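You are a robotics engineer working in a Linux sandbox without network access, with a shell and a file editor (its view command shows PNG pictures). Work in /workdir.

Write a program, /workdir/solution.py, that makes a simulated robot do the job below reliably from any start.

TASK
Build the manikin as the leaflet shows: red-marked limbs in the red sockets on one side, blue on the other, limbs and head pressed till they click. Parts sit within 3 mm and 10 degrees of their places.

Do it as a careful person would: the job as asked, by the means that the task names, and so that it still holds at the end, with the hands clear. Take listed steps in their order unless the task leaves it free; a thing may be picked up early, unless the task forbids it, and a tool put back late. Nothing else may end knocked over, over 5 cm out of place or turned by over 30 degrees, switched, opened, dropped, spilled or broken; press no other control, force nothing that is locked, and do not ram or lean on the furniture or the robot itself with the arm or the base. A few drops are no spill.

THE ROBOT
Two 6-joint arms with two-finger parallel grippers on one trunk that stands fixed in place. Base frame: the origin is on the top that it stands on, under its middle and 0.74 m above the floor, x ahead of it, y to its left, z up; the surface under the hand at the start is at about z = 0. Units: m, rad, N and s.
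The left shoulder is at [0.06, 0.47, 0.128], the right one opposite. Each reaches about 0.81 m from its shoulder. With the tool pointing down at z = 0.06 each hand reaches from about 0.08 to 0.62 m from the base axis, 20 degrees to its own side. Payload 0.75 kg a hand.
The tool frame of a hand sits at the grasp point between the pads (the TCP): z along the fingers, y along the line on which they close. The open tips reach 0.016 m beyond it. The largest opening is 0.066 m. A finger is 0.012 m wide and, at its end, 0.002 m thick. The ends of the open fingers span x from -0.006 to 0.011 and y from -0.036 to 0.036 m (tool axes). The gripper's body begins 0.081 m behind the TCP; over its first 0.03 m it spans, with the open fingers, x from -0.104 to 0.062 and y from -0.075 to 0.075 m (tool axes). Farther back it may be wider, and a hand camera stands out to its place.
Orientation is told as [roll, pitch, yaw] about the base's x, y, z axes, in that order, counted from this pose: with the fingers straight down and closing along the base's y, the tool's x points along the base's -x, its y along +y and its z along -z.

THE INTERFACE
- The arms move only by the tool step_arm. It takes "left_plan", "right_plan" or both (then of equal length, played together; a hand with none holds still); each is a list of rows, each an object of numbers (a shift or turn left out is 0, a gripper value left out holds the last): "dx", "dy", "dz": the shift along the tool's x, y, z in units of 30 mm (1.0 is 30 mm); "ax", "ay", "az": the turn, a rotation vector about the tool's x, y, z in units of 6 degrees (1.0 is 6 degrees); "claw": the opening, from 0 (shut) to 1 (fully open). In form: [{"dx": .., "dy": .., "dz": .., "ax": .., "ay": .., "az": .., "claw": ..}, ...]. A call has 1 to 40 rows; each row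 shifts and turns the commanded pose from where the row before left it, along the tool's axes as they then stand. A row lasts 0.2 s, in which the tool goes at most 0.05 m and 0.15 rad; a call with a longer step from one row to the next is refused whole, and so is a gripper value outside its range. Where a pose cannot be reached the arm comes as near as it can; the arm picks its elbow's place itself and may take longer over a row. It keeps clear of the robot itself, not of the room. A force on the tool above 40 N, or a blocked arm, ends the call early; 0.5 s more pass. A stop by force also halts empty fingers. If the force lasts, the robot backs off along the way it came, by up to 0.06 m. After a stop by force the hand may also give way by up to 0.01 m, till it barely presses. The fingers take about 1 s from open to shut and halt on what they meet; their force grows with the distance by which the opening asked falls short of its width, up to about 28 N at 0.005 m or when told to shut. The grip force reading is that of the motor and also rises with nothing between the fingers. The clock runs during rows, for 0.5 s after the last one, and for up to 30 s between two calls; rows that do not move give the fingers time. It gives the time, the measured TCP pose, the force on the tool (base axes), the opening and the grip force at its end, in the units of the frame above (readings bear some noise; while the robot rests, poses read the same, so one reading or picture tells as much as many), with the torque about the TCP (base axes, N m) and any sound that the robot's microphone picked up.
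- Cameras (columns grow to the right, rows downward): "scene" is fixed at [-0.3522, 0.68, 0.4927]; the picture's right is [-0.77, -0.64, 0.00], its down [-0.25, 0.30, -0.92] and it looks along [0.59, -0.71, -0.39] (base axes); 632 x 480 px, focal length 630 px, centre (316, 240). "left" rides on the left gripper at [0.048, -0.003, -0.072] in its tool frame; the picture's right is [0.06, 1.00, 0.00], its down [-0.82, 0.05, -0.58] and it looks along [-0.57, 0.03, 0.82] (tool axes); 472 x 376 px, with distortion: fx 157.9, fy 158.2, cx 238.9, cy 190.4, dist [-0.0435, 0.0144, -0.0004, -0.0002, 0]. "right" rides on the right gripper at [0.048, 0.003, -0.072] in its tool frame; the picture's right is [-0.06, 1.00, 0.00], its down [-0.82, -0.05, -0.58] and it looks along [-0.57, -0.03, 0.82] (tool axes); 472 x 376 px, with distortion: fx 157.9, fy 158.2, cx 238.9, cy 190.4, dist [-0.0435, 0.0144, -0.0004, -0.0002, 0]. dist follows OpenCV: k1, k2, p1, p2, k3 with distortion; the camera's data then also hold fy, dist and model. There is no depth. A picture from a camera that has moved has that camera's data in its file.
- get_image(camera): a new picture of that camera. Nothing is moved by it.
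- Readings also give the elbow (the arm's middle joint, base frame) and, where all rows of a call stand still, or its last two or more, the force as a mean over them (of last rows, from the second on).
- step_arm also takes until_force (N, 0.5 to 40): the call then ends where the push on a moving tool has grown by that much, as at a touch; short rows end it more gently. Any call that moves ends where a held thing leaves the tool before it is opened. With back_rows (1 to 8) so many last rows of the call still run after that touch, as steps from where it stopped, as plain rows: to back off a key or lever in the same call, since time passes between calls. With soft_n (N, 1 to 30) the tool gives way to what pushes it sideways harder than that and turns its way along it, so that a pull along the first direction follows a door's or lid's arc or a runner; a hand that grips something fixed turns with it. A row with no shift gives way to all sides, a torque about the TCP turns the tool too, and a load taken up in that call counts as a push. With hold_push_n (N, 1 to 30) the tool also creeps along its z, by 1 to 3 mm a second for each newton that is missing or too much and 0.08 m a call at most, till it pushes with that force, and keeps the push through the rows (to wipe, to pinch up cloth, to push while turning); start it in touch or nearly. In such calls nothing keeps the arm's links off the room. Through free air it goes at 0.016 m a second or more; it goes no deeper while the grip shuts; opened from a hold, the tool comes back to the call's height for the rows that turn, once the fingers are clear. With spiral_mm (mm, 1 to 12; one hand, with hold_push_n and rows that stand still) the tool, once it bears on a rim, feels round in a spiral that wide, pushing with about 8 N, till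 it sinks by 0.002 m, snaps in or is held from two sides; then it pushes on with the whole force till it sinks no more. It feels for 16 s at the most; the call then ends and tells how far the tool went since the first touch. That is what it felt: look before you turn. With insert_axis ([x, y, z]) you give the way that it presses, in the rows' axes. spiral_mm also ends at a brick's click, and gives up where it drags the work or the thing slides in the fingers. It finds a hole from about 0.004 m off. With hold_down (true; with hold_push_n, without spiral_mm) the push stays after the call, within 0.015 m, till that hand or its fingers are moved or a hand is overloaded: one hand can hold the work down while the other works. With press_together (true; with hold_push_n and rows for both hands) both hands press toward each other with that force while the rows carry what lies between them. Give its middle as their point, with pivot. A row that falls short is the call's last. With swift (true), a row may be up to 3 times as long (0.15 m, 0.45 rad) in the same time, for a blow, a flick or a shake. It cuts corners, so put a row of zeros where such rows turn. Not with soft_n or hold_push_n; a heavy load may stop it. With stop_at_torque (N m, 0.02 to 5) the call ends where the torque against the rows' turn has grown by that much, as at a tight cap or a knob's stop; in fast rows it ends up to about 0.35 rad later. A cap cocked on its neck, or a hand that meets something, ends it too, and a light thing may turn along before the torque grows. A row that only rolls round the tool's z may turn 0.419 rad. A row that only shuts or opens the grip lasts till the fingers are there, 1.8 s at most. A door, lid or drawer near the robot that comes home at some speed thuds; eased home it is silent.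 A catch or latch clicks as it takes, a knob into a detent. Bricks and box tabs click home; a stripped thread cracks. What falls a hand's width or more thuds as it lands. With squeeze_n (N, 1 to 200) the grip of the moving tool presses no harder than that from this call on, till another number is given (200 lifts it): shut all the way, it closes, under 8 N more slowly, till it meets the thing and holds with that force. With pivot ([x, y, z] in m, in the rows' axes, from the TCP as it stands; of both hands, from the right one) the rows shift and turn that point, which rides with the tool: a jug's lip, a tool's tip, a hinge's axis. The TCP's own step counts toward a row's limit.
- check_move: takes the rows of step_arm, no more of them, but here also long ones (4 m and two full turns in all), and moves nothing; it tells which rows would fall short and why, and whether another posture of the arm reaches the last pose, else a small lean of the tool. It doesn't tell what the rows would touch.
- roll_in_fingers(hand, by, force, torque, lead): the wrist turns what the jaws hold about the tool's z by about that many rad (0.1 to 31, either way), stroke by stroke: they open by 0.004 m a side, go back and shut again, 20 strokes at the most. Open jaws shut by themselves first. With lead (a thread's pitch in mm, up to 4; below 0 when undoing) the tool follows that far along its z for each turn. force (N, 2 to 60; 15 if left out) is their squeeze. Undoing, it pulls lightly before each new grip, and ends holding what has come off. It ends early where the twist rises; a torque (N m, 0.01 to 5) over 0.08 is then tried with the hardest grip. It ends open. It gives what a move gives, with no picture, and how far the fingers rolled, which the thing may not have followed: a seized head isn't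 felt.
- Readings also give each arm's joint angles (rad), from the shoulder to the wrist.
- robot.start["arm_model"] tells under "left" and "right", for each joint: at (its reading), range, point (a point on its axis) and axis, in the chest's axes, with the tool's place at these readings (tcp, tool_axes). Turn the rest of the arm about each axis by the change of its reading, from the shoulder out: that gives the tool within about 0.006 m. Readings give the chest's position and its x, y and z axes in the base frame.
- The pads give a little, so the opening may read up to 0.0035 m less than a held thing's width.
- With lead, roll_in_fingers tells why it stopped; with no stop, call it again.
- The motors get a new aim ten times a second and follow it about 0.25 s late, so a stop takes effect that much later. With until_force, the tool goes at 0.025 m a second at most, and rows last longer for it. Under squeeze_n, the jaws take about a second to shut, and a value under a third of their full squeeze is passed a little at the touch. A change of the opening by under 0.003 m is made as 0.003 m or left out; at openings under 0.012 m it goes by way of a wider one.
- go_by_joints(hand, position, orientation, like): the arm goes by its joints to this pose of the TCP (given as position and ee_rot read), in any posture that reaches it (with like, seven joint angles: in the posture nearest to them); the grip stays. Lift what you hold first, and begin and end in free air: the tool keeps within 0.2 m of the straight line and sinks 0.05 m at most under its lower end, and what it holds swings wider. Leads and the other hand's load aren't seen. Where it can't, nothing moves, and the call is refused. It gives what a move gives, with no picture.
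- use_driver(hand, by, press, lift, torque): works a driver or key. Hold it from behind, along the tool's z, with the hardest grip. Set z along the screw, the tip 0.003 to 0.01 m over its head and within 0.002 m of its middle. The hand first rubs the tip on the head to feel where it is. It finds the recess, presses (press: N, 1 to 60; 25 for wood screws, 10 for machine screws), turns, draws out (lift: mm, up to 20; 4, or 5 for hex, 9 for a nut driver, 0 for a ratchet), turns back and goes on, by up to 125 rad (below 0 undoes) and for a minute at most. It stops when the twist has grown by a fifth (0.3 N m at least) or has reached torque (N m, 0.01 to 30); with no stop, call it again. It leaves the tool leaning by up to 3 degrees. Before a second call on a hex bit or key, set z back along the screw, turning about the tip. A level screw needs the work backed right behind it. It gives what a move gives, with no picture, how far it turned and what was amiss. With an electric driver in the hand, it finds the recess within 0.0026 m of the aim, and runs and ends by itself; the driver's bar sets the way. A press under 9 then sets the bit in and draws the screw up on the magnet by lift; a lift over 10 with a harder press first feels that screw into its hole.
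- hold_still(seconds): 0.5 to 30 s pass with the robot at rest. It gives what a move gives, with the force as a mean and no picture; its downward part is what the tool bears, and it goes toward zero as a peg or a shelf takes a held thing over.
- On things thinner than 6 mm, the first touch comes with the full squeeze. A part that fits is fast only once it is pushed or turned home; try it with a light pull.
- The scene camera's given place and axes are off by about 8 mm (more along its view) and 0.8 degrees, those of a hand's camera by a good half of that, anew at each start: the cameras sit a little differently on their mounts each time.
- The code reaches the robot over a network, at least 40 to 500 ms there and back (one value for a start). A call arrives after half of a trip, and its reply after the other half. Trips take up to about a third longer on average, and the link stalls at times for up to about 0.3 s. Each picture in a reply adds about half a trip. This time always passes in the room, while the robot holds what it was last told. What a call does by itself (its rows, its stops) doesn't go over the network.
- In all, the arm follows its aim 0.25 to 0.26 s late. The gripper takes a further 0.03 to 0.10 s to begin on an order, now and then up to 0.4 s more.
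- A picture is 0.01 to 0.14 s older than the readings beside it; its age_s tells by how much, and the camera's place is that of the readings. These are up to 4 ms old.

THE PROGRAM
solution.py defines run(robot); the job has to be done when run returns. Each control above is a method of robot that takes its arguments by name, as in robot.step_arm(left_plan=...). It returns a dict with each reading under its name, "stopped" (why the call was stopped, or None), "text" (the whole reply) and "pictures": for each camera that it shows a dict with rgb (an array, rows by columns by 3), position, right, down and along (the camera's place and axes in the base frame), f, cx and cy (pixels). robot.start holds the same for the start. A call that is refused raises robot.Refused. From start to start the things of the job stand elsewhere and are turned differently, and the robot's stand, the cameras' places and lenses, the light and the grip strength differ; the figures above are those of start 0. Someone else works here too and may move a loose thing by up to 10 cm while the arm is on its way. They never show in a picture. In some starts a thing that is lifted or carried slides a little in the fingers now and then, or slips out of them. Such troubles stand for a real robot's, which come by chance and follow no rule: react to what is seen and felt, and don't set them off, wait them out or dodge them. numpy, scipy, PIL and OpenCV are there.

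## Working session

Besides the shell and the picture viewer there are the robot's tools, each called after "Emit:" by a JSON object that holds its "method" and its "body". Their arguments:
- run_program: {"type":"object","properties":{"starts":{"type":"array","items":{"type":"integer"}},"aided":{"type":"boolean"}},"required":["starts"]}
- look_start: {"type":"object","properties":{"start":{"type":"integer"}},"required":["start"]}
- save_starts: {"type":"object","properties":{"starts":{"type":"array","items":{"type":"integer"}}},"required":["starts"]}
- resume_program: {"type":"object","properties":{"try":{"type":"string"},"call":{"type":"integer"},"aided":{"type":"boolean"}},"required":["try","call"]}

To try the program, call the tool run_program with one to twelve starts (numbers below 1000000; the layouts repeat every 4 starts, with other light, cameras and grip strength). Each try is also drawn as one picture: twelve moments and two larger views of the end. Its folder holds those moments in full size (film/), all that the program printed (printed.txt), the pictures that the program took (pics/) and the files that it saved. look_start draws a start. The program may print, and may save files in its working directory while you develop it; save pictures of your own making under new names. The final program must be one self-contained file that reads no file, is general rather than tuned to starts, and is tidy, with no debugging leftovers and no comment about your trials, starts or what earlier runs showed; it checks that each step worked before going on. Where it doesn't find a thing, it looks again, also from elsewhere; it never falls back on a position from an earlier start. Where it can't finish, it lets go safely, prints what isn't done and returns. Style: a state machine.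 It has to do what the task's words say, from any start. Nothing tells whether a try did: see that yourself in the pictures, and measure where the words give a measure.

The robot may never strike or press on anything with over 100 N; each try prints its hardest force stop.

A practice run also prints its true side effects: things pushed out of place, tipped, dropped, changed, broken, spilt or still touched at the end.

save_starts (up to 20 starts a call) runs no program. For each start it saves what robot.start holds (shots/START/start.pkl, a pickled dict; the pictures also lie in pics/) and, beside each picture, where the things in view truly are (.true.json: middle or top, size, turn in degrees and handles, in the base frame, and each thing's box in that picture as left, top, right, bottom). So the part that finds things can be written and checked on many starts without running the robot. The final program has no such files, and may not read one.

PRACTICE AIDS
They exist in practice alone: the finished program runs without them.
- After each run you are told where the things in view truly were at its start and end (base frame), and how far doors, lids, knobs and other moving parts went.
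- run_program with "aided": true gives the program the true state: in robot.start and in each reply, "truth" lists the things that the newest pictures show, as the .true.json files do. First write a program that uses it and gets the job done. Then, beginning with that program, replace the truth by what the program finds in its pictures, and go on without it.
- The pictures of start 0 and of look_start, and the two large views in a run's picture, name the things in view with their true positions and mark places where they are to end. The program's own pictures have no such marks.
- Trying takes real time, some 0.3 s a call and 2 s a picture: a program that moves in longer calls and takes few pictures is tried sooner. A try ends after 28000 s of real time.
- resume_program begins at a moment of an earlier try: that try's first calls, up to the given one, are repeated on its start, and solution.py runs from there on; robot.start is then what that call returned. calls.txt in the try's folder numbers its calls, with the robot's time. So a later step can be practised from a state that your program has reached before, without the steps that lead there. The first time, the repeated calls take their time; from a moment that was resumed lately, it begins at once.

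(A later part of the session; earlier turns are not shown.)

```bash
cd /workdir && cat src/70_job.py
```

```text
# ---------------------------------------------------------------- the job, as a state machine

SETBACKS = 10       # how many troubles are borne before giving up
TRIES = 12          # how often a hand comes at one part
PECKS = 24          # how often a part is tried at its place before all is looked at anew
PUSHES, NUDGES = 6, 4
FAIR = -0.008       # the least merit of a grasp that is worth trying
ON_TABLE, ON_ROD = spread_of(2, 0.7, 0.01, 1), spread_of(1.5, 1, 1, 3)
IN_HAND, SWUNG = spread_of(2, 2, 3, 3), spread_of(2, 2, 8, 8)
BEFORE_FEET, OVER_HEAD = (0.007, -0.04, 0.025), (0, 0, 0.329)       # points to look at, in the stand's frame


def sits(where, seat):
    """Whether a part has dropped into a seat."""
    off = inv(seat) @ where
    return norm(off[:2, 3]) < 0.006 and abs(off[2, 3]) < 0.015 and tilt_of(off) < 20 * DEG


class Job(Shop):
    """Each state does one step, checks it, and gives the next state."""

    def __init__(self, robot):
        super().__init__(robot)
        self.random = np.random.default_rng(0)
        self.calibrated, self.setbacks, self.views = False, 0, []
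        self.checked, self.faults = [], []      # the parts that are done with, and what is amiss with them
        self.tried = []                         # hands with the tool's axes, as they were used on the present part
        self.name = self.arm = self.way = self.turn = None
        self.grasp = self.held = None           # how the present part is to be taken, and how it is held
        self.lost = None                        # the part that has slipped, where it was last held
        self.beyond = 0.0                       # how far past square the chest has to be nudged, for the play in the joints
        self.carries = self.pecks = self.pushes = self.nudges = self.heard = 0

    @property
    def part(self):
        return PARTS[self.name]

    def run(self):
        state = self.begin
        while state:
            try:
                state = state()
            except Slip as slip:
                (self.arm, self.lost), state = slip.args, self.free
            except Trouble as trouble:
                state = self.recover(trouble)
        for line in self.faults + [f"the {name} is not in its place" for name in PARTS if name not in self.built]:
            print("Not done:", line)

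    def recover(self, trouble):
        print(f"Trouble: {trouble}")
        self.setbacks += 1
        return self.survey if self.setbacks <= SETBACKS else self.finish if self.setbacks <= SETBACKS + 2 else None

    def free(self):
        """Opens the fingers after a slip, before they move: the part may be caught between their shanks.

        Till it is found again, the hands keep clear of where it was taken, where it was last held, and its place.
        """
        arm = self.arm
        has_room = Room(arm.rig, self.scene(self.name)).having(self.held.opening).clearance(arm.q) > 0.002
        arm.grip(self.held.opening if has_room else self.held.width + SLACK)
        self.things["unknown"] = joined(self.lost, [self.lost.at(self.place_of(self.name))])
        raise Trouble(f"the {self.name} has slipped out of the fingers")

    def begin(self):
        for arm in self.arms:
            self.rise(arm)
        self.things["unknown"] = UNKNOWN
        return self.survey

    def survey(self):
        """Looks at the table from all round, and finds what stands on it."""
        for arm in self.arms:
            self.park(arm)
        self.things["unknown"] = UNKNOWN
        jitter = self.random.uniform(-1, 1, (len(OUTLOOKS), 6)) * (self.setbacks > 0)
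        self.views = [view for arm in self.arms if not arm.load for view in self.tour(arm, jitter)]
        if not self.calibrated:
            self.calibrated = calibrate(self.views, [arm.rig for arm in self.arms])
            if not self.calibrated:
                raise Trouble("the pictures have too little in common to calibrate the arms")
        missing = set(self.locate(self.views))
        if missing - set(PARTS):
            raise Trouble(f"not found: {', '.join(missing - set(PARTS))}")
        self.upset |= missing
        return self.seek

    def seek(self):
        """Finds the parts that may have fallen: roughly in the survey's views, and then with close ones."""
        fallen = [name for name in self.standing() if name in self.upset]
        for name in fallen:
            self.locate_fallen(name, self.views)
        del self.things["unknown"]
        for name in fallen:
            thing, holder = self.things[name], PARTS[name].holder
            top = np.r_[apply(thing.pose, thing.middle)[:2], apply(thing.pose, thing.corners)[:, 2].max() + 0.005]
            for arm in (arm for arm in self.arms if not arm.load):
                self.views += self.spy(arm, top, (35, 55, 75))
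                self.park(arm)
            if not self.locate_fallen(name, self.views):
                raise Trouble(f"not found: {name}")
            if name == self.name and sits(thing.pose, self.place_of(name)):
                self.built.append(name)
            elif holder and sits(thing.pose, self.things[holder].pose @ STOWED[name]):
                self.stowed.append(name)
            elif tilt_of(thing.pose) < 5 * DEG and abs(thing.pose[2, 3]) < 0.003:
                thing.pose = flat_pose(*thing.pose[:2, 3], 0, bearing(thing.pose[:3, 0]))
                self.upset.remove(name)
        return self.carry if self.hands() else self.check if self.built != self.checked else self.choose

    def uses(self, arm, tool):
        """How often the hand has been tried on the part in about this way."""
        return sum(side == arm.side and norm(rotvec(R.T @ tool[:3, :3])) < 15 * DEG for side, R in self.tried)

    def way_to_place(self, room, grasp, tightest=0.0):
        place, rise = self.place_of(self.name), self.part.rise
        options = [(turn, placing(room, place @ turn @ grasp.tool, grasp.width, rise), grasp) for turn in self.part.turns]
        return best_way(options, tightest=tightest)

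    def final_grasps(self, arm):
        """The grasps by which a hand can put the part in its place."""
        room = Room(arm.rig, self.scene(self.name))
        ways = [(grasp, self.way_to_place(room, grasp)[1]) for grasp in self.part.grasps(False)]
        return [grasp._replace(cost=way.clearance - way.merit, clearance=way.clearance) for grasp, way in ways if way.merit > FAIR]

    def tiers(self, arm):
        """Lists of a hand's grasps: final ones, spare ones after which the part has to change hands once, or twice, and any."""
        def every_turn(grasps):
            return [grasp._replace(tool=turn @ grasp.tool, cost=grasp.cost + 0.003 * self.uses(arm, turn @ grasp.tool))
                    for grasp, turn in product(grasps, self.part.turns)]

        yield every_turn(self.final_grasps(arm))
        spares = self.part.grasps(True)
        for later in (self.some(grasps, 20) for grasps in islice(self.tiers(self.other(arm)), 2)):
            yield every_turn(spare for spare in spares if any(beside(spare, later, 0.007)))
        yield every_turn(spares)

    def some(self, items, count):
        return [items[i] for i in self.random.permutation(len(items))[:count]]

    def best_pick(self, where, tier):
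        """The best hand with its grasp for the part in some pose, from a list of grasps for each hand, and the way."""
        rooms = [Room(arm.rig, self.scene(self.name)) for arm in self.arms]
        return best_way((((arm, grasp), picking(room, where, grasp, 0.035), grasp)
                         for arm, room, grasps in zip(self.arms, rooms, tier) for grasp in grasps), FAIR, 0.001)

    def choose(self):
        """Finds a hand and a grasp for the next part; if it can be, one by which it is also placed."""
        if len(self.built) == len(PARTS):
            return self.square
        self.name = list(PARTS)[len(self.built)]
        self.heard, self.pushes = len(self.sounds), 0
        for tier in zip(*map(self.tiers, self.arms)):
            label, self.way = self.best_pick(self.things[self.name].pose, tier)
            if label:
                self.arm, self.grasp = label
                return self.reach
        raise Trouble(f"no grasp for the {self.name}")

    def reach(self):
        """Brings the open fingers round the part, looking at it on the way."""
        arm, name, views = self.arm, self.name, []
        self.tried.append((arm.side, self.grasp.tool[:3, :3]))
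        if len(self.tried) > TRIES:
            raise Trouble(f"the {name} has been tried too often")
        anew = self.offer if self.hands() else self.choose
        self.open(arm, self.grasp.opening)
        if not self.bring(arm, self.way.postures[0]):
            return anew
        free = name in self.upset and name not in self.stowed
        spread = IN_HAND if free else spread_of(2, 1, 2 if name in self.stowed else 0.7, 2)
        for stop, wide in ((BACK, spread_of(4, 4, 6, 6) if free else spread_of(5, 1, 0.7, 5)), (pose(), None)):
            if not arm.move(self.grasping() @ stop, 0.012):
                break
            views.append(self.look(arm))
            unfit = self.refit(views, {name: spread}, wide)
            if unfit or not self.hands() and marks_merit(self.thing(name), views) < -0.1:
                arm.move(self.grasping() @ BACK, 0.012)
                return self.doubt(unfit)
        else:
            if arm.settle(self.grasping(), 0.001, 4) < 0.007:
                return self.take_over if self.hands() else self.take
        arm.move(self.grasping() @ BACK, 0.012)
        return anew

    def grasping(self):
        """The tool's pose at which the fingers are round the part."""
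        return self.thing(self.name).pose @ self.grasp.tool

    def doubt(self, unfit):
        """Deals with a part that is not as it seemed from afar."""
        if self.name == "chest" and not unfit and not self.hands():
            self.things["chest"].pose = self.things["chest"].pose @ flat_pose(0, 0, 0, np.pi)
            return self.choose
        if len(self.tried) > 1:
            self.loosen()
        raise Trouble(f"the {self.name} does not stand as it seemed to")

    def loosen(self):
        """From now on the present part may be anywhere."""
        self.upset.add(self.name)
        self.stowed = [name for name in self.stowed if name != self.name]

    def close(self, squeeze):
        """Shuts the fingers; tells whether they have met the part."""
        arm, thing = self.arm, self.thing(self.name)
        self.loosen()
        arm.grip(0, squeeze_n=squeeze)
        met = abs(arm.opening + 0.002 - self.grasp.width) < 0.005
        if met:
            self.other(arm).load, arm.load = None, thing.at(inv(arm.tool) @ thing.pose)
            self.held, self.carries = self.grasp, 0
        return met

    def let_go(self, arm, opening):
        arm.load = None
        arm.grip(opening)
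        arm.move(arm.tool @ BACK)

    def take(self):
        """Grips and lifts the part; a limb is drawn from its holder with a light grip, so that its peg doesn't jam."""
        arm, thing, tool = self.arm, self.things[self.name], self.arm.tool
        holder = self.part.holder if self.name in self.stowed else None
        if self.close(4 if holder else 200):
            arm.move(shifted(arm.tool, UP * 0.022), 0.003)
            arm.grip(0, squeeze_n=200)
            arm.move(shifted(arm.tool, UP * 0.013), 0.005)
            view, lift = self.look(arm), arm.tool @ inv(tool)
            if self.rising(thing, lift, view) > -0.05 and not (holder and self.rising(self.laden(holder), lift, view) > 0.05):
                self.refit([view], {self.name: IN_HAND}, SWUNG)
                if holder:
                    self.refit([view], {holder: ON_TABLE}, spread_of(6, 0.7, 0.01, 5))
                return self.carry
            arm.move(tool, 0.003)
        self.let_go(arm, self.grasp.opening)
        raise Trouble(f"the {self.name} has not come away in the fingers")

    def rising(self, thing, lift, view):
        """How much better a thing fits the view if it has risen with the hand than if it has stayed."""
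        scene = self.scene(thing.name, *self.borne(thing.name))
        stayed, risen = (search((thing.at(T @ thing.pose), IN_HAND, thing.middle), [view], scene, SWUNG).score for T in (pose(), lift))
        return max(risen, FITS) - max(stayed, FITS)

    def carry(self):
        """Takes the part to its place, unless it is held badly for that."""
        arm = self.arm = self.hands()[self.name]
        self.carries, self.pecks = self.carries + 1, 0
        if self.held.final and self.carries < 3:
            room = Room(arm.rig, self.scene(self.name))
            self.turn, self.way = self.way_to_place(room, Grasp(inv(arm.load.pose), self.held.width), -0.002)
            if self.way.postures is not None and self.bring(arm, self.way.postures[0]):
                return self.align
        return self.regrasp

    def regrasp(self):
        """Stands the held part on a spot where it can be taken by a final grasp; a limb can't stand."""
        arm = self.hands()[self.name]
        self.park(self.other(arm))
        if not self.part.holder and len(self.tried) < TRIES:
            finals = [next(self.tiers(each)) for each in self.arms]
            spots = islice(self.spots(arm, np.zeros(2000)), 30)
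            if self.lay_down(arm, (spot for spot in spots if self.best_pick(spot[0], finals)[1].merit > 0.002)):
                return self.choose
        return self.offer

    def meetings(self, giver, grasps):
        """Random places in free air at which the other hand can take the held part by one of the grasps."""
        room, taker = self.room(giver), self.other(giver)
        for _ in range(6000 * bool(grasps)):
            turn = Rotation.random(random_state=self.random).as_matrix()
            tool = pose(self.random.uniform((0.05, -0.2, 0.1), (0.3, 0.2, 0.35)), turn)
            where = tool @ giver.load.pose
            if giver.rig.postures(tool) and taker.rig.postures(where @ self.some(grasps, 1)[0].tool):
                held = clear_way([(room, tool), (room, tool @ BACK)], Grasp(tool, 0, clearance=WIDE), 0.035)
                if held.postures is not None:
                    space = Room(taker.rig, self.scene(self.name) + arm_things(giver.rig, held.postures[0], giver.opening))
                    grasp, way = best_way(((grasp, picking(space, where, grasp, 0), grasp) for grasp in grasps), FAIR, 0.001)
                    if grasp:
                        yield held.postures[0], grasp, way

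    def offer(self):
        """Holds the part out to the other hand, so that this can take it by a better grasp."""
        giver = self.hands()[self.name]
        taker, held = self.other(giver), Grasp(inv(giver.load.pose), self.held.width)
        self.park(taker)
        for grasps in self.tiers(taker) if len(self.tried) < TRIES and self.name != "neck" else []:
            meetings = islice(self.meetings(giver, self.some(list(beside(held, grasps, 0.004)), 60)), 12)
            for q, grasp, way in sorted(meetings, key=lambda meeting: -meeting[2].merit)[:3]:
                if self.bring(giver, q):
                    giver.settle(giver.rig.tool(q), 0.003, 2)
                    self.arm, self.grasp, self.way = taker, grasp, way
                    return self.reach
        self.rid(giver)
        raise Trouble(f"the {self.name} had to be laid down")

    def spots(self, arm, leans):
        """Random poses on free spots of the table in which the held part, leaning so far, can be left; each with its way."""
        room, thing = self.room(arm), arm.load
        for lean in leans:
            x, y, yaw, roll = self.random.uniform((0.05, -0.3, -np.pi, -np.pi), (0.35, 0.3, np.pi, np.pi))
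            where = flat_pose(x, y, 0, yaw) @ pose(rotation=rot((lean, 0, 0)) @ rot(UP * roll))
            where = shifted(where, UP * (0.002 - apply(where, thing.corners)[:, 2].min()))
            if room.tree.query(apply(where, thing.middle))[0] > thing.radius + 0.015:
                way = clear_way(placing(room, where @ inv(thing.pose), self.held.opening, 0.02), Grasp(where, 0), 0.005)
                if way.postures is not None:
                    yield where, way

    def lay_down(self, arm, spots):
        """Leaves the held part on one of the spots; tells whether it could be brought to any."""
        for where, way in islice(spots, 6):
            if self.bring(arm, way.postures[0]):
                arm.settle(where @ inv(arm.load.pose), 0.002, 2)
                self.things[self.name].pose = where
                self.let_go(arm, self.held.opening)
                return True
        return False

    def rid(self, arm):
        """Lays the held part down anywhere: a limb as flat, and another part as upright as it can be."""
        leans = (np.pi / 2 if self.part.holder else 0) + np.linspace(0, 1, 3000) ** 2 * self.random.uniform(-np.pi, np.pi, 3000)
        if not self.lay_down(arm, self.spots(arm, leans)):
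            self.set_down(arm)

    def set_down(self, arm):
        """Lowers the held part where it is, as far as there is room, and lets go."""
        room, q, lower = self.room(arm), arm.q, arm.q
        least = min(room.clearance(q) - 0.002, 0)
        while lower is not None and room.clearance(lower) > least:
            q, lower = lower, arm.rig.solve(shifted(arm.rig.tool(lower), -UP * 0.003), lower)
        arm.move(arm.rig.tool(q), 0.005)
        self.let_go(arm, self.held.opening)

    def take_over(self):
        """Grips the part that the other hand holds out; that one lets go and draws back."""
        arm, giver, width = self.arm, self.other(self.arm), self.held.width
        if not self.close(200):
            self.let_go(arm, self.grasp.opening)
            raise Trouble(f"the {arm.side} hand has missed the {self.name}")
        self.let_go(giver, width + SLACK)
        if self.refit([self.look(each) for each in self.arms], {self.name: IN_HAND}, SWUNG):
            raise Trouble(f"the {self.name} does not show in the hand")
        return self.carry

    def over(self, height):
        """The tool's pose that holds the part so far above its place."""
        return shifted(self.place_of(self.name) @ self.turn @ inv(self.arm.load.pose), UP * height)

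    def offset(self):
        """How far the held part is from its place."""
        return (self.arm.tool @ self.arm.load.pose - self.place_of(self.name))[:3, 3]

    def mouth(self):
        """Where the part first meets its host: a socket's mouth, or the tip of the rod."""
        return self.place_of(self.name)[:3, 3] + UP * (0 if self.part.holder else self.part.rise)

    def with_hosts(self, spread):
        """The spreads of the part and of what is to bear it."""
        return {self.name: spread, self.part.host: ON_ROD, "stand": ON_TABLE}

    def fit_joint(self, views, scale, wide=None):
        """Measures the held part and its host; tells whether both show."""
        spreads = self.with_hosts(IN_HAND)
        unfit = self.refit(views, {name: scale * spread for name, spread in spreads.items()}, wide, self.mouth())
        return self.name not in unfit and len(unfit) < len(spreads) - 1

    def align(self):
        """Holds the part over its place, while the other hand's camera looks from two sides."""
        arm, part = self.arm, self.part
        arm.move(self.over(part.rise + 0.008))
        view = self.look(arm)
        target, elevations = (self.mouth() + UP * 0.002, (25, 40, 55)) if part.holder else (self.mouth() - UP * 0.004, (8, 20, 32))
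        later = [thing for q in self.way.postures[1:] for thing in arm_things(arm.rig, q, self.held.width + SLACK)]
        if not self.fit_joint([view] + self.spy(self.other(arm), target, elevations, [view.pose[:3, 3]], later), 1, SWUNG):
            raise Trouble(f"the {self.name} or its place does not show")
        return self.insert if self.can_lower() else self.regrasp

    def can_lower(self):
        """Whether the part, as it now lies in the fingers, can still be lowered to its place."""
        stops = placing(Room(self.arm.rig, self.scene(self.name)), self.over(0), self.held.width, self.part.rise)
        return clear_way(stops, Grasp(self.over(0), self.held.width), tightest=-0.003).postures is not None

    def insert(self):
        """One try at lowering the part onto the rod or into the socket; later tries aim farther from the middle."""
        arm, part = self.arm, self.part
        self.pecks += 1
        if self.pecks > PECKS:
            raise Trouble(f"the {self.name} does not go in")
        arm.settle(self.over(part.rise + 0.006), 0.0015, 2)
        for _ in range(2):
            arm.settle(self.over(part.rise + 0.003), 0.0008, 4)
            if not self.fit_joint([self.look(each) for each in self.arms], 0.3):
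                break
            if norm(self.offset()[:2]) < 0.0008:
                break
        if not self.can_lower():
            return self.align
        aside = rot(UP * 2.4 * self.pecks) @ (0.0006 * np.sqrt(self.pecks - 1), 0, 0)
        arm.settle(shifted(self.over(part.rise + 0.002), aside), 0.0007, 6)
        self.heard, height = len(self.sounds), part.rise + 0.002
        while height > 0 and self.offset()[2] - height < part.give and arm.force[2] < 22:
            height = max(0.0, height - (0.004 if height > part.rise - 0.014 else 0.02))
            arm.move(shifted(self.over(height), aside * (height > part.rise - 0.008)), 0.004, touching=True)
        return self.press if self.depth() > 0.002 else self.withdraw

    def depth(self):
        return self.part.rise - self.offset()[2]

    def has_clicked(self):
        return any("snap" in sound or "click" in sound for sound in self.sounds[self.heard:])

    def withdraw(self):
        """Lifts the part clear after a miss, which may have swung a limb in the fingers."""
        arm = self.arm
        arm.move(shifted(arm.tool, UP * (max(self.depth(), 0) + 0.007)), 0.005, touching=True)
        if self.part.holder and not self.fit_joint([self.look(each) for each in self.arms], 0.5, spread_of(1, 1, 6, 1)):
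            return self.align
        return self.carry if not self.can_lower() else self.insert if self.pecks % 3 else self.align

    def press(self):
        """Presses the held part down, the harder the less it gives, but gently till it is surely in."""
        arm, part, force, width = self.arm, self.part, 4, self.arm.opening
        seated, point = shifted(arm.tool, -UP * self.offset()[2]), self.place_of(self.name)[:3, 3]
        while not self.has_clicked() and self.offset()[2] > (-0.003 if part.clicks else 0.001) and arm.opening > width - 0.001:
            height = self.offset()[2]
            q = arm.rig.solve(shifted(seated, UP * max(0.0, height - 0.008)), arm.q)
            if force > (part.firm if self.depth() > part.entry else 4) or q is None or not arm.lean(q, point, force):
                break
            force += 3 * (self.offset()[2] > height - 0.002)
        arm.lean(arm.q, point, 0)
        if part.clicks and not self.has_clicked():       # it may have slid or swung in the fingers instead
            if not self.fit_joint([self.look(each) for each in self.arms], 0.7, spread_of(1, 4, 6, 1)):
                return self.withdraw
        is_in = self.depth() > part.entry and norm(self.offset()[:2]) < 0.003 + 0.1 * self.depth()
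        return self.release if is_in or self.has_clicked() else self.withdraw

    def release(self):
        self.things[self.name].pose = self.place_of(self.name) @ self.turn
        self.built.append(self.name)
        self.let_go(self.arm, self.held.width + SLACK)
        return self.check

    def seat(self):
        """The part's place, turned as the part is."""
        return flat_pose(*self.place_of(self.name)[:3, 3], bearing(self.things[self.name].pose[:3, 0]))

    def standing_out(self):
        """How far the spot to push on is from where it belongs."""
        return apply(self.things[self.name].pose, self.part.spot) - apply(self.seat(), self.part.spot)

    def check(self):
        """Makes sure that the part sits in its place and, if it should, has clicked."""
        part, thing = self.part, self.things[self.name]
        spreads = self.with_hosts(spread_of(0.6, 3, 6 if part.clicks else 1, 3))
        views = [self.look(arm) for arm in self.arms]
        if self.name in self.refit(views, spreads) and not self.has_clicked():
            self.park(self.arm)
            views += self.spy(self.other(self.arm), apply(thing.pose, part.spot) + UP * 0.005, (8, 20, 32))
            if self.name in self.refit(views, spreads) and part.clicks:
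                self.built.remove(self.name)
                raise Trouble(f"the {self.name} has not stayed in its place")
        if not (self.has_clicked() if part.clicks else self.standing_out()[2] < 0.0025):
            if self.pushes < PUSHES:
                return self.push
            self.faults.append(f"the {self.name} is not pressed home")
        thing.pose = self.place_of(self.name) if part.holder else self.seat()
        self.checked.append(self.name)
        self.tried = []
        return self.choose

    def come(self, ways, opening):
        """Brings an empty hand to the start of the best untried way, each a tool's pose with stops; gives that hand and pose."""
        rooms = {arm: Room(arm.rig, self.scene()).having(opening) for arm in self.arms}
        label, way = best_way((((arm, tool), [(rooms[arm], stop) for stop in stops], Grasp(tool, 0))
                               for arm, (tool, stops) in product(self.arms, ways) if not self.uses(arm, tool)), 0.0)
        if label is None:
            return None, None
        arm, tool = label
        self.tried.append((arm.side, tool[:3, :3]))
        self.open(arm, opening)
        return label if self.bring(arm, way.postures[0]) else (None, None)

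    def push(self):
        """Presses the part home with the tips of the shut fingers; one that leans is drawn upright by them."""
        self.pushes += 1
        above = [shifted(self.seat(), self.standing_out() + UP * height) for height in (0.03, 0.012)]
        arm, tool = self.come([(tool, [where @ tool for where in above]) for tool in self.part.pushes()], 0)
        if not arm:
            return self.check
        self.arm = arm
        self.refit([self.look(arm)], self.with_hosts(spread_of(1, 2, 1, 1)))
        home, spot, out = self.seat() @ tool, apply(self.seat(), self.part.spot), self.standing_out()
        arm.settle(shifted(home, out + UP * 0.006), 0.0012, 3)
        arm.move(shifted(home, out * FLAT), 0.003, touching=True)
        drift = np.zeros(3)
        for force in range(4, 40 if self.part.clicks else 15, 4):
            target = shifted(home, out * FLAT * max(1 - force / 6, -0.35))
            rocking = rot(UP * 0.6 * force) @ (0.0005 * (self.pushes - 1), 0, 0)
            q = arm.rig.solve(shifted(target, drift + rocking), arm.q)
            if q is None or self.has_clicked() or (arm.tool - home)[2, 3] < -0.008 or arm.force[2] > 30 or not arm.lean(q, spot, force):
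                break
            drift += 0.6 * (target - arm.tool)[:3, 3] * FLAT
        arm.lean(arm.q, spot, 0)
        arm.move(shifted(arm.tool, UP * 0.03))
        return self.check

    def square(self):
        """Measures from all round how far the chest, which has play on the rod, is turned against the stand."""
        views = []
        for arm, target in product(self.arms, apply(self.things["stand"].pose, (BEFORE_FEET, OVER_HEAD))):
            self.park(self.other(arm))
            views += self.spy(arm, target, (20, 35, 50))
        self.refit(views, {"chest": ON_ROD, "stand": ON_TABLE}, spread_of(0.7, 0.7, 0.7, 4))
        askew = bearing((inv(self.place_of("chest")) @ self.things["chest"].pose)[:3, 0])
        self.beyond = np.clip(self.beyond - 0.7 * askew, -4 * DEG, 4 * DEG)
        return self.nudge if abs(askew) > 1.2 * DEG and self.nudges < NUDGES else self.finish

    def nudge(self):
        """Turns the chest back: the fingers close in on the raised forearm, a little beyond its place."""
        self.nudges, self.tried = self.nudges + 1, []
        target = self.place_of("chest") @ flat_pose(0, 0, 0, self.beyond) @ PARTS["red arm"].place
        arm, tool = self.come([(tool, [target @ tool @ BACK, target @ tool]) for tool in FOREARM], FULL_OPENING)
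        if not arm:
            return self.finish
        arm.settle(target @ tool, 0.001, 3)
        arm.grip(FOREARM_WIDTH + 0.002)
        arm.grip(FULL_OPENING)
        arm.move(target @ tool @ BACK)
        self.put("chest", self.place_of("chest"))
        return self.square

    def finish(self):
        """Lays down what a hand may still hold, and takes the hands clear."""
        for arm in self.hands().values():
            self.rid(arm)
        for arm in self.arms:
            self.park(arm)


def run(robot):
    Job(robot).run()
```

```bash
cd /workdir && cat src/50_shop.py src/45_look.py
```

```text
# ---------------------------------------------------------------- what is known, and the moves that rely on it

HOLDERS = ("red holder", "blue holder")     # when empty, they look alike
SEARCH_ORDER = ("leaflet", "stand", *HOLDERS, "chest", "pelvis", "waist", "head", "neck", "red leg", "blue leg", "red arm", "blue arm")


class Shop:
    """The two arms and the things around them."""

    def __init__(self, robot):
        link = Link(robot)
        self.arms, self.sounds = link.arms, link.sounds
        self.things = {name: Thing(name, shape, pose(-UP), 0.012 if name == "leaflet" else 0.004) for name, shape in SHAPES.items()}
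        self.things["trunk"] = Thing("trunk", TRUNK, pose(), 0.012)
        self.built, self.stowed = [], list(STOWED)
        self.upset = set()      # parts that may no longer stand upright
        for name, where in STOWED.items():
            self.things[name].pose = self.things[PARTS[name].holder].pose @ where

    def other(self, arm):
        return self.arms[1 - self.arms.index(arm)]

    def hands(self):
        return {arm.load.name: arm for arm in self.arms if arm.load}

    def standing(self):
        """The names of what stands on the table by itself."""
        return [name for name in SEARCH_ORDER if name not in [*self.built, *self.stowed, *self.hands()]]

    def thing(self, name):
        """A thing where it now is, which may be in a hand."""
        arm = self.hands().get(name)
        return arm.load.at(arm.tool @ arm.load.pose) if arm else self.things[name]

    def scene(self, *left_out):
        return [self.thing(name) for name in self.things if name not in left_out]

    def obstacles(self, arm):
        other = self.other(arm)
        return self.scene(arm.load and arm.load.name) + arm_things(other.rig, other.q, other.opening)

    def room(self, arm, more=(), pinch=PINCH):
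        return Room(arm.rig, [*self.obstacles(arm), *more], pinch).having(arm.opening, arm.load)

    def borne(self, name):
        """The names of the parts that stand on a thing."""
        return ([part for part in self.built if name in ("stand", PARTS[part].host)]
                + [limb for limb in self.stowed if PARTS[limb].holder == name])

    def laden(self, name, apart=()):
        """A thing together with what it bears, but for parts that are taken apart with what these bear."""
        left_out = [part for other in self.borne(name) if other in apart for part in [other, *self.borne(other)]]
        return joined(self.things[name], [self.things[part] for part in self.borne(name) if part not in left_out])

    def put(self, name, where):
        """Notes a thing's pose; what it bears goes with it."""
        change = where @ inv(self.things[name].pose)
        for part in self.borne(name):
            self.things[part].pose = change @ self.things[part].pose
        self.things[name].pose = where

    def place_of(self, name):
        return self.things[PARTS[name].host].pose @ PARTS[name].place

    def look(self, arm):
        view, other = arm.look(), self.other(arm)
        view.other_arm = arm_things(other.rig, other.q, other.opening)
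        view.tools = {arm: view.tool, other: other.tool}
        return view

    def locate(self, views):
        """Finds anew all that stands upright on the table; gives the names of what doesn't."""
        field, missing = Field(views), []
        for name in self.standing():
            before = self.things[name].pose
            self.put(name, pose())
            twins = [self.things[other] for other in HOLDERS if other != name] if name in HOLDERS and not self.borne(name) else []
            found = None if name in self.upset else field.find(self.laden(name), before, twins)
            if found and found.score > FOUND:
                self.put(name, found.pose)
                field.claim(self.laden(name))
            else:
                self.put(name, pose(-UP))
                missing.append(name)
        return missing

    def locate_fallen(self, name, views):
        """Notes where a part most likely lies; tells whether it surely is there."""
        holder = PARTS[name].holder
        seats = [self.place_of(name)] + ([self.things[holder].pose @ STOWED[name]] if holder else [])
        found = Field(views, self.scene(name, "unknown")).find_fallen(self.things[name].at(pose()), seats)
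        backwards = name == "pelvis" and found.pose[:3, 0] @ seats[0][:3, 0] < 0       # its front and back look alike
        self.things[name].pose = found.pose @ flat_pose(0, 0, 0, np.pi * backwards)
        return found.score > FOUND

    def refit(self, views, spreads, wide=None, focus=None):
        """Corrects the poses of the named things, which may be in a hand; gives the names of those that don't fit.

        The first of them is searched for within the wide spread, if there is one.
        """
        guesses, hands = [], self.hands()
        for view in views:
            view.then = {name: view.tools[arm] @ inv(arm.tool) for name, arm in hands.items()}
        for name, spread in spreads.items():
            if name in hands:
                guesses.append((self.thing(name), spread, inv(hands[name].load.pose)[:3, 3]))
            else:
                guesses.append((self.laden(name, spreads), spread, np.zeros(3)))
        scene = self.scene(*spreads, *(part for name in spreads for part in self.borne(name)))
        if wide is not None:
            first, others = guesses[0][0], scene + [guess[0] for guess in guesses[1:]]
            found = search(guesses[0], views, others, wide)
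            if first.name in hands and found.score < FOUND:
                swung = find_swung(guesses[0], views, others, hands[first.name].tool)
                found = swung if swung.score > max(found.score + 0.05, FOUND) else found
            guesses[0] = (first.at(found.pose), *guesses[0][1:])
        fits = dict(zip(spreads, fit(guesses, views, scene, focus=focus)))
        for name in (name for name in SEARCH_ORDER if name in fits and fits[name].score > FITS):
            if name in hands:
                hands[name].load.pose = inv(hands[name].tool) @ fits[name].pose
            else:
                self.put(name, fits[name].pose)
        return [name for name in fits if fits[name].score <= FITS]

    def watch(self):
        """Looks whether all things still stand where they stood."""
        views = [self.look(arm) for arm in self.arms]
        for name in self.standing():
            if name not in {"leaflet", *self.upset} and any(has_moved(self.things[name], view, self.scene(name)) for view in views):
                raise Trouble(f"the {name} has been moved")

    def travel(self, arm, q, watchful=False, pinch=PINCH):
        """Takes the arm to these joint readings on a free way; tells whether it got there."""
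        goal = arm.rig.tool(q)
        for _ in range(3):
            room = self.room(arm, pinch=pinch)
            corners = (room.low_route if arm.load else room.route)(room.porch(arm.q), room.porch(q))
            if corners is None:
                return False
            path = arm.legs([arm.q, corners[0]], 0.012) + arm.legs(corners, 0.035) + arm.legs([corners[-1], q], 0.012)
            near = next((i for i, step in enumerate(path) if norm((arm.rig.tool(step) - goal)[:3, 3]) < 0.15), 0)
            for piece, last in ((path[:near], False), (path[near:], True)) if watchful and near else [(path, True)]:
                if watchful:
                    self.watch()
                if not arm.follow(piece, touching=not last):
                    break
            if arm.stopped:
                raise Trouble(f"the {arm.side} arm has met something")
            if norm(gap(goal, arm.tool) * (1, 1, 1, 0.2, 0.2, 0.2)) < 0.02 and np.abs(arm.q - q).max() < 0.2:
                return True
        return False

    def rise(self, arm):
        """Lifts the hand straight out of the things, leaning it towards its shoulder as far as the reach demands."""
        tool = arm.tool
        axis = np.cross(unit((tool[:3, 3] - arm.chain.points[1]) * FLAT), UP)
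        for lean in np.arange(0, 61, 10) * DEG if tool[2, 3] < 0.335 else []:
            path = arm.line(nudged(tool, np.r_[0, 0, 0.345 - tool[2, 3], axis * lean]), 0.02)
            if path is not None:
                arm.follow(path)
                break

    def park(self, arm):
        """Takes the arm aside; a hand that is hemmed in first makes a long, straight move out."""
        q = arm.rig.postures(outlook(arm.rig, *ASIDE))[0]
        if np.abs(arm.q - q).max() > 0.15 and not self.travel(arm, q):
            arm.move(arm.rig.tool(self.room(arm, pinch=HARD_PINCH).porch(arm.q, 0.16)))
            if not self.travel(arm, q, pinch=HARD_PINCH):
                raise Trouble(f"the {arm.side} arm finds no way aside")

    def bring(self, arm, q):
        """Travels watchfully, with the other arm out of the way unless it holds something out."""
        if not self.other(arm).load:
            self.park(self.other(arm))
        return self.travel(arm, q, watchful=True)

    def open(self, arm, opening):
        """Sets the empty fingers, where there is room for that."""
        if abs(arm.opening - opening) > 0.003:
            room = self.room(arm)
            if min(room.having(width).clearance(arm.q) for width in np.linspace(arm.opening, opening, 5)) < 0.004:
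                self.travel(arm, room.porch(arm.q))
                if room.having(opening).clearance(arm.q) < 0.004:
                    self.park(arm)
            arm.grip(opening)

    def tour(self, arm, jitter):
        """Views from all the outlooks."""
        views = []
        self.open(arm, FULL_OPENING)
        for place in OUTLOOKS + jitter * np.array([0.03, 0.03, 0, 15, 8, 15]):
            if any(self.travel(arm, q) for q in arm.rig.postures(outlook(arm.rig, *place))[:1]):
                arm.send([{}])
                views.append(self.look(arm))
        self.park(arm)
        return views

    def spy(self, arm, target, elevations, eyes=(), keep_clear=()):
        """Up to two close views of a point, from directions that cross."""
        self.open(arm, FULL_OPENING)
        points, views = target + loft([(0, 0.005)], sides=6), []
        for _ in range(2):
            options = viewpoints(arm, self.room(arm, keep_clear), points, self.obstacles(arm), (0.115, 0.15, 0.2), elevations,
                                 [view.pose[:3, 3] for view in views] or eyes)
            if any(self.travel(arm, q) for q in islice(options, 4)):
                arm.send([{}])
                views.append(self.look(arm))
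        return views


# ---------------------------------------------------------------- choosing where to look from

# Places of the left hand above all things, with its heading, tilt and spin; the right hand takes their mirror images.
OUTLOOKS = ((0.28, 0.22, 0.35, -140, -10, 0), (0.40, 0.34, 0.35, -170, -10, 0), (0.42, 0.50, 0.35, -80, 10, 0),
            (0.48, 0.44, 0.35, -90, 40, 40), (0.30, 0.46, 0.35, -70, 70, 40), (0.36, 0.48, 0.38, -20, 70, 20),
            (0.24, 0.36, 0.35, -70, 30, 60), (0.22, 0.10, 0.36, -50, 30, 0), (0.06, 0.10, 0.35, 60, -10, 40),
            (0.06, 0.04, 0.35, -30, 60, -60), (0.06, 0.08, 0.35, -40, 10, -40), (0.06, 0.30, 0.35, -60, 20, -20))
ASIDE = (0.36, 0.49, 0.35, -100, 10, 0)
UNKNOWN = Thing("unknown", solids((cuboid((120, 620), (-330, 330), (0, 300)), "paper")), pose(), 0.015)


def outlook(rig, x, y, z, heading, tilt, spin):
    mirror = 1 if rig.side == "left" else -1
    return pose((x, mirror * y, z), aim(mirror * heading * DEG, tilt * DEG) @ rot(UP * mirror * spin * DEG))


def looking(rig, eye, target, swing=0.0):
    """The tool pose whose camera stands at the eye and sees the target clear of the fingers."""
    line = target - eye
    R = aim(bearing(line) + swing, np.arctan2(norm(line[:2]), -line[2]) - 12 * DEG)
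    return pose(eye - R @ rig.mount[:3, 3], R)


def unhidden(eye, points, things, sunk=0.002):
    """Which of the points can be seen from the eye, if they may lie so deep in a thing."""
    depth, seen = norm(points - eye), np.ones(len(points), bool)
    for thing in things:
        origin, rays = apply(inv(thing.pose), eye), unit(points - eye) @ thing.pose[:3, :3]
        for solid in thing.solids:
            seen &= solid.entry(origin, rays) > depth - sunk
    return seen


def viewpoints(arm, room, points, things, distances, elevations, other_eyes=()):
    """Joint readings from which the points show, best first: near, unhidden, and across the other lines of sight."""
    target, found = points.mean(0), []
    for distance, elevation, azimuth in product(distances, np.array(elevations) * DEG, np.arange(0, 360, 15) * DEG):
        line = np.r_[np.cos(elevation) * np.array([np.cos(azimuth), np.sin(azimuth)]), np.sin(elevation)]
        eye = target + distance * line
        across = min([min(norm(np.cross(line, unit(other - target))), 0.85) for other in other_eyes], default=1)
        options = [(q, swing) for swing in (0, -0.5, 0.5) for q in arm.rig.postures(looking(arm.rig, eye, target, swing))
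                   if abs(q[4]) > 0.25 and across > 0.3]
        worth = across * np.sqrt(distances[0] / distance) * unhidden(eye, points, things).mean() ** 2 if options else 0
        found += [(worth - 0.1 * np.abs(q - arm.q) @ SWEEP - 0.2 * abs(swing), q) for q, swing in options if worth > 0.15]
    return (q for _, q in sorted(found, key=lambda entry: -entry[0]) if room.clearance(q) > 0.013)
```

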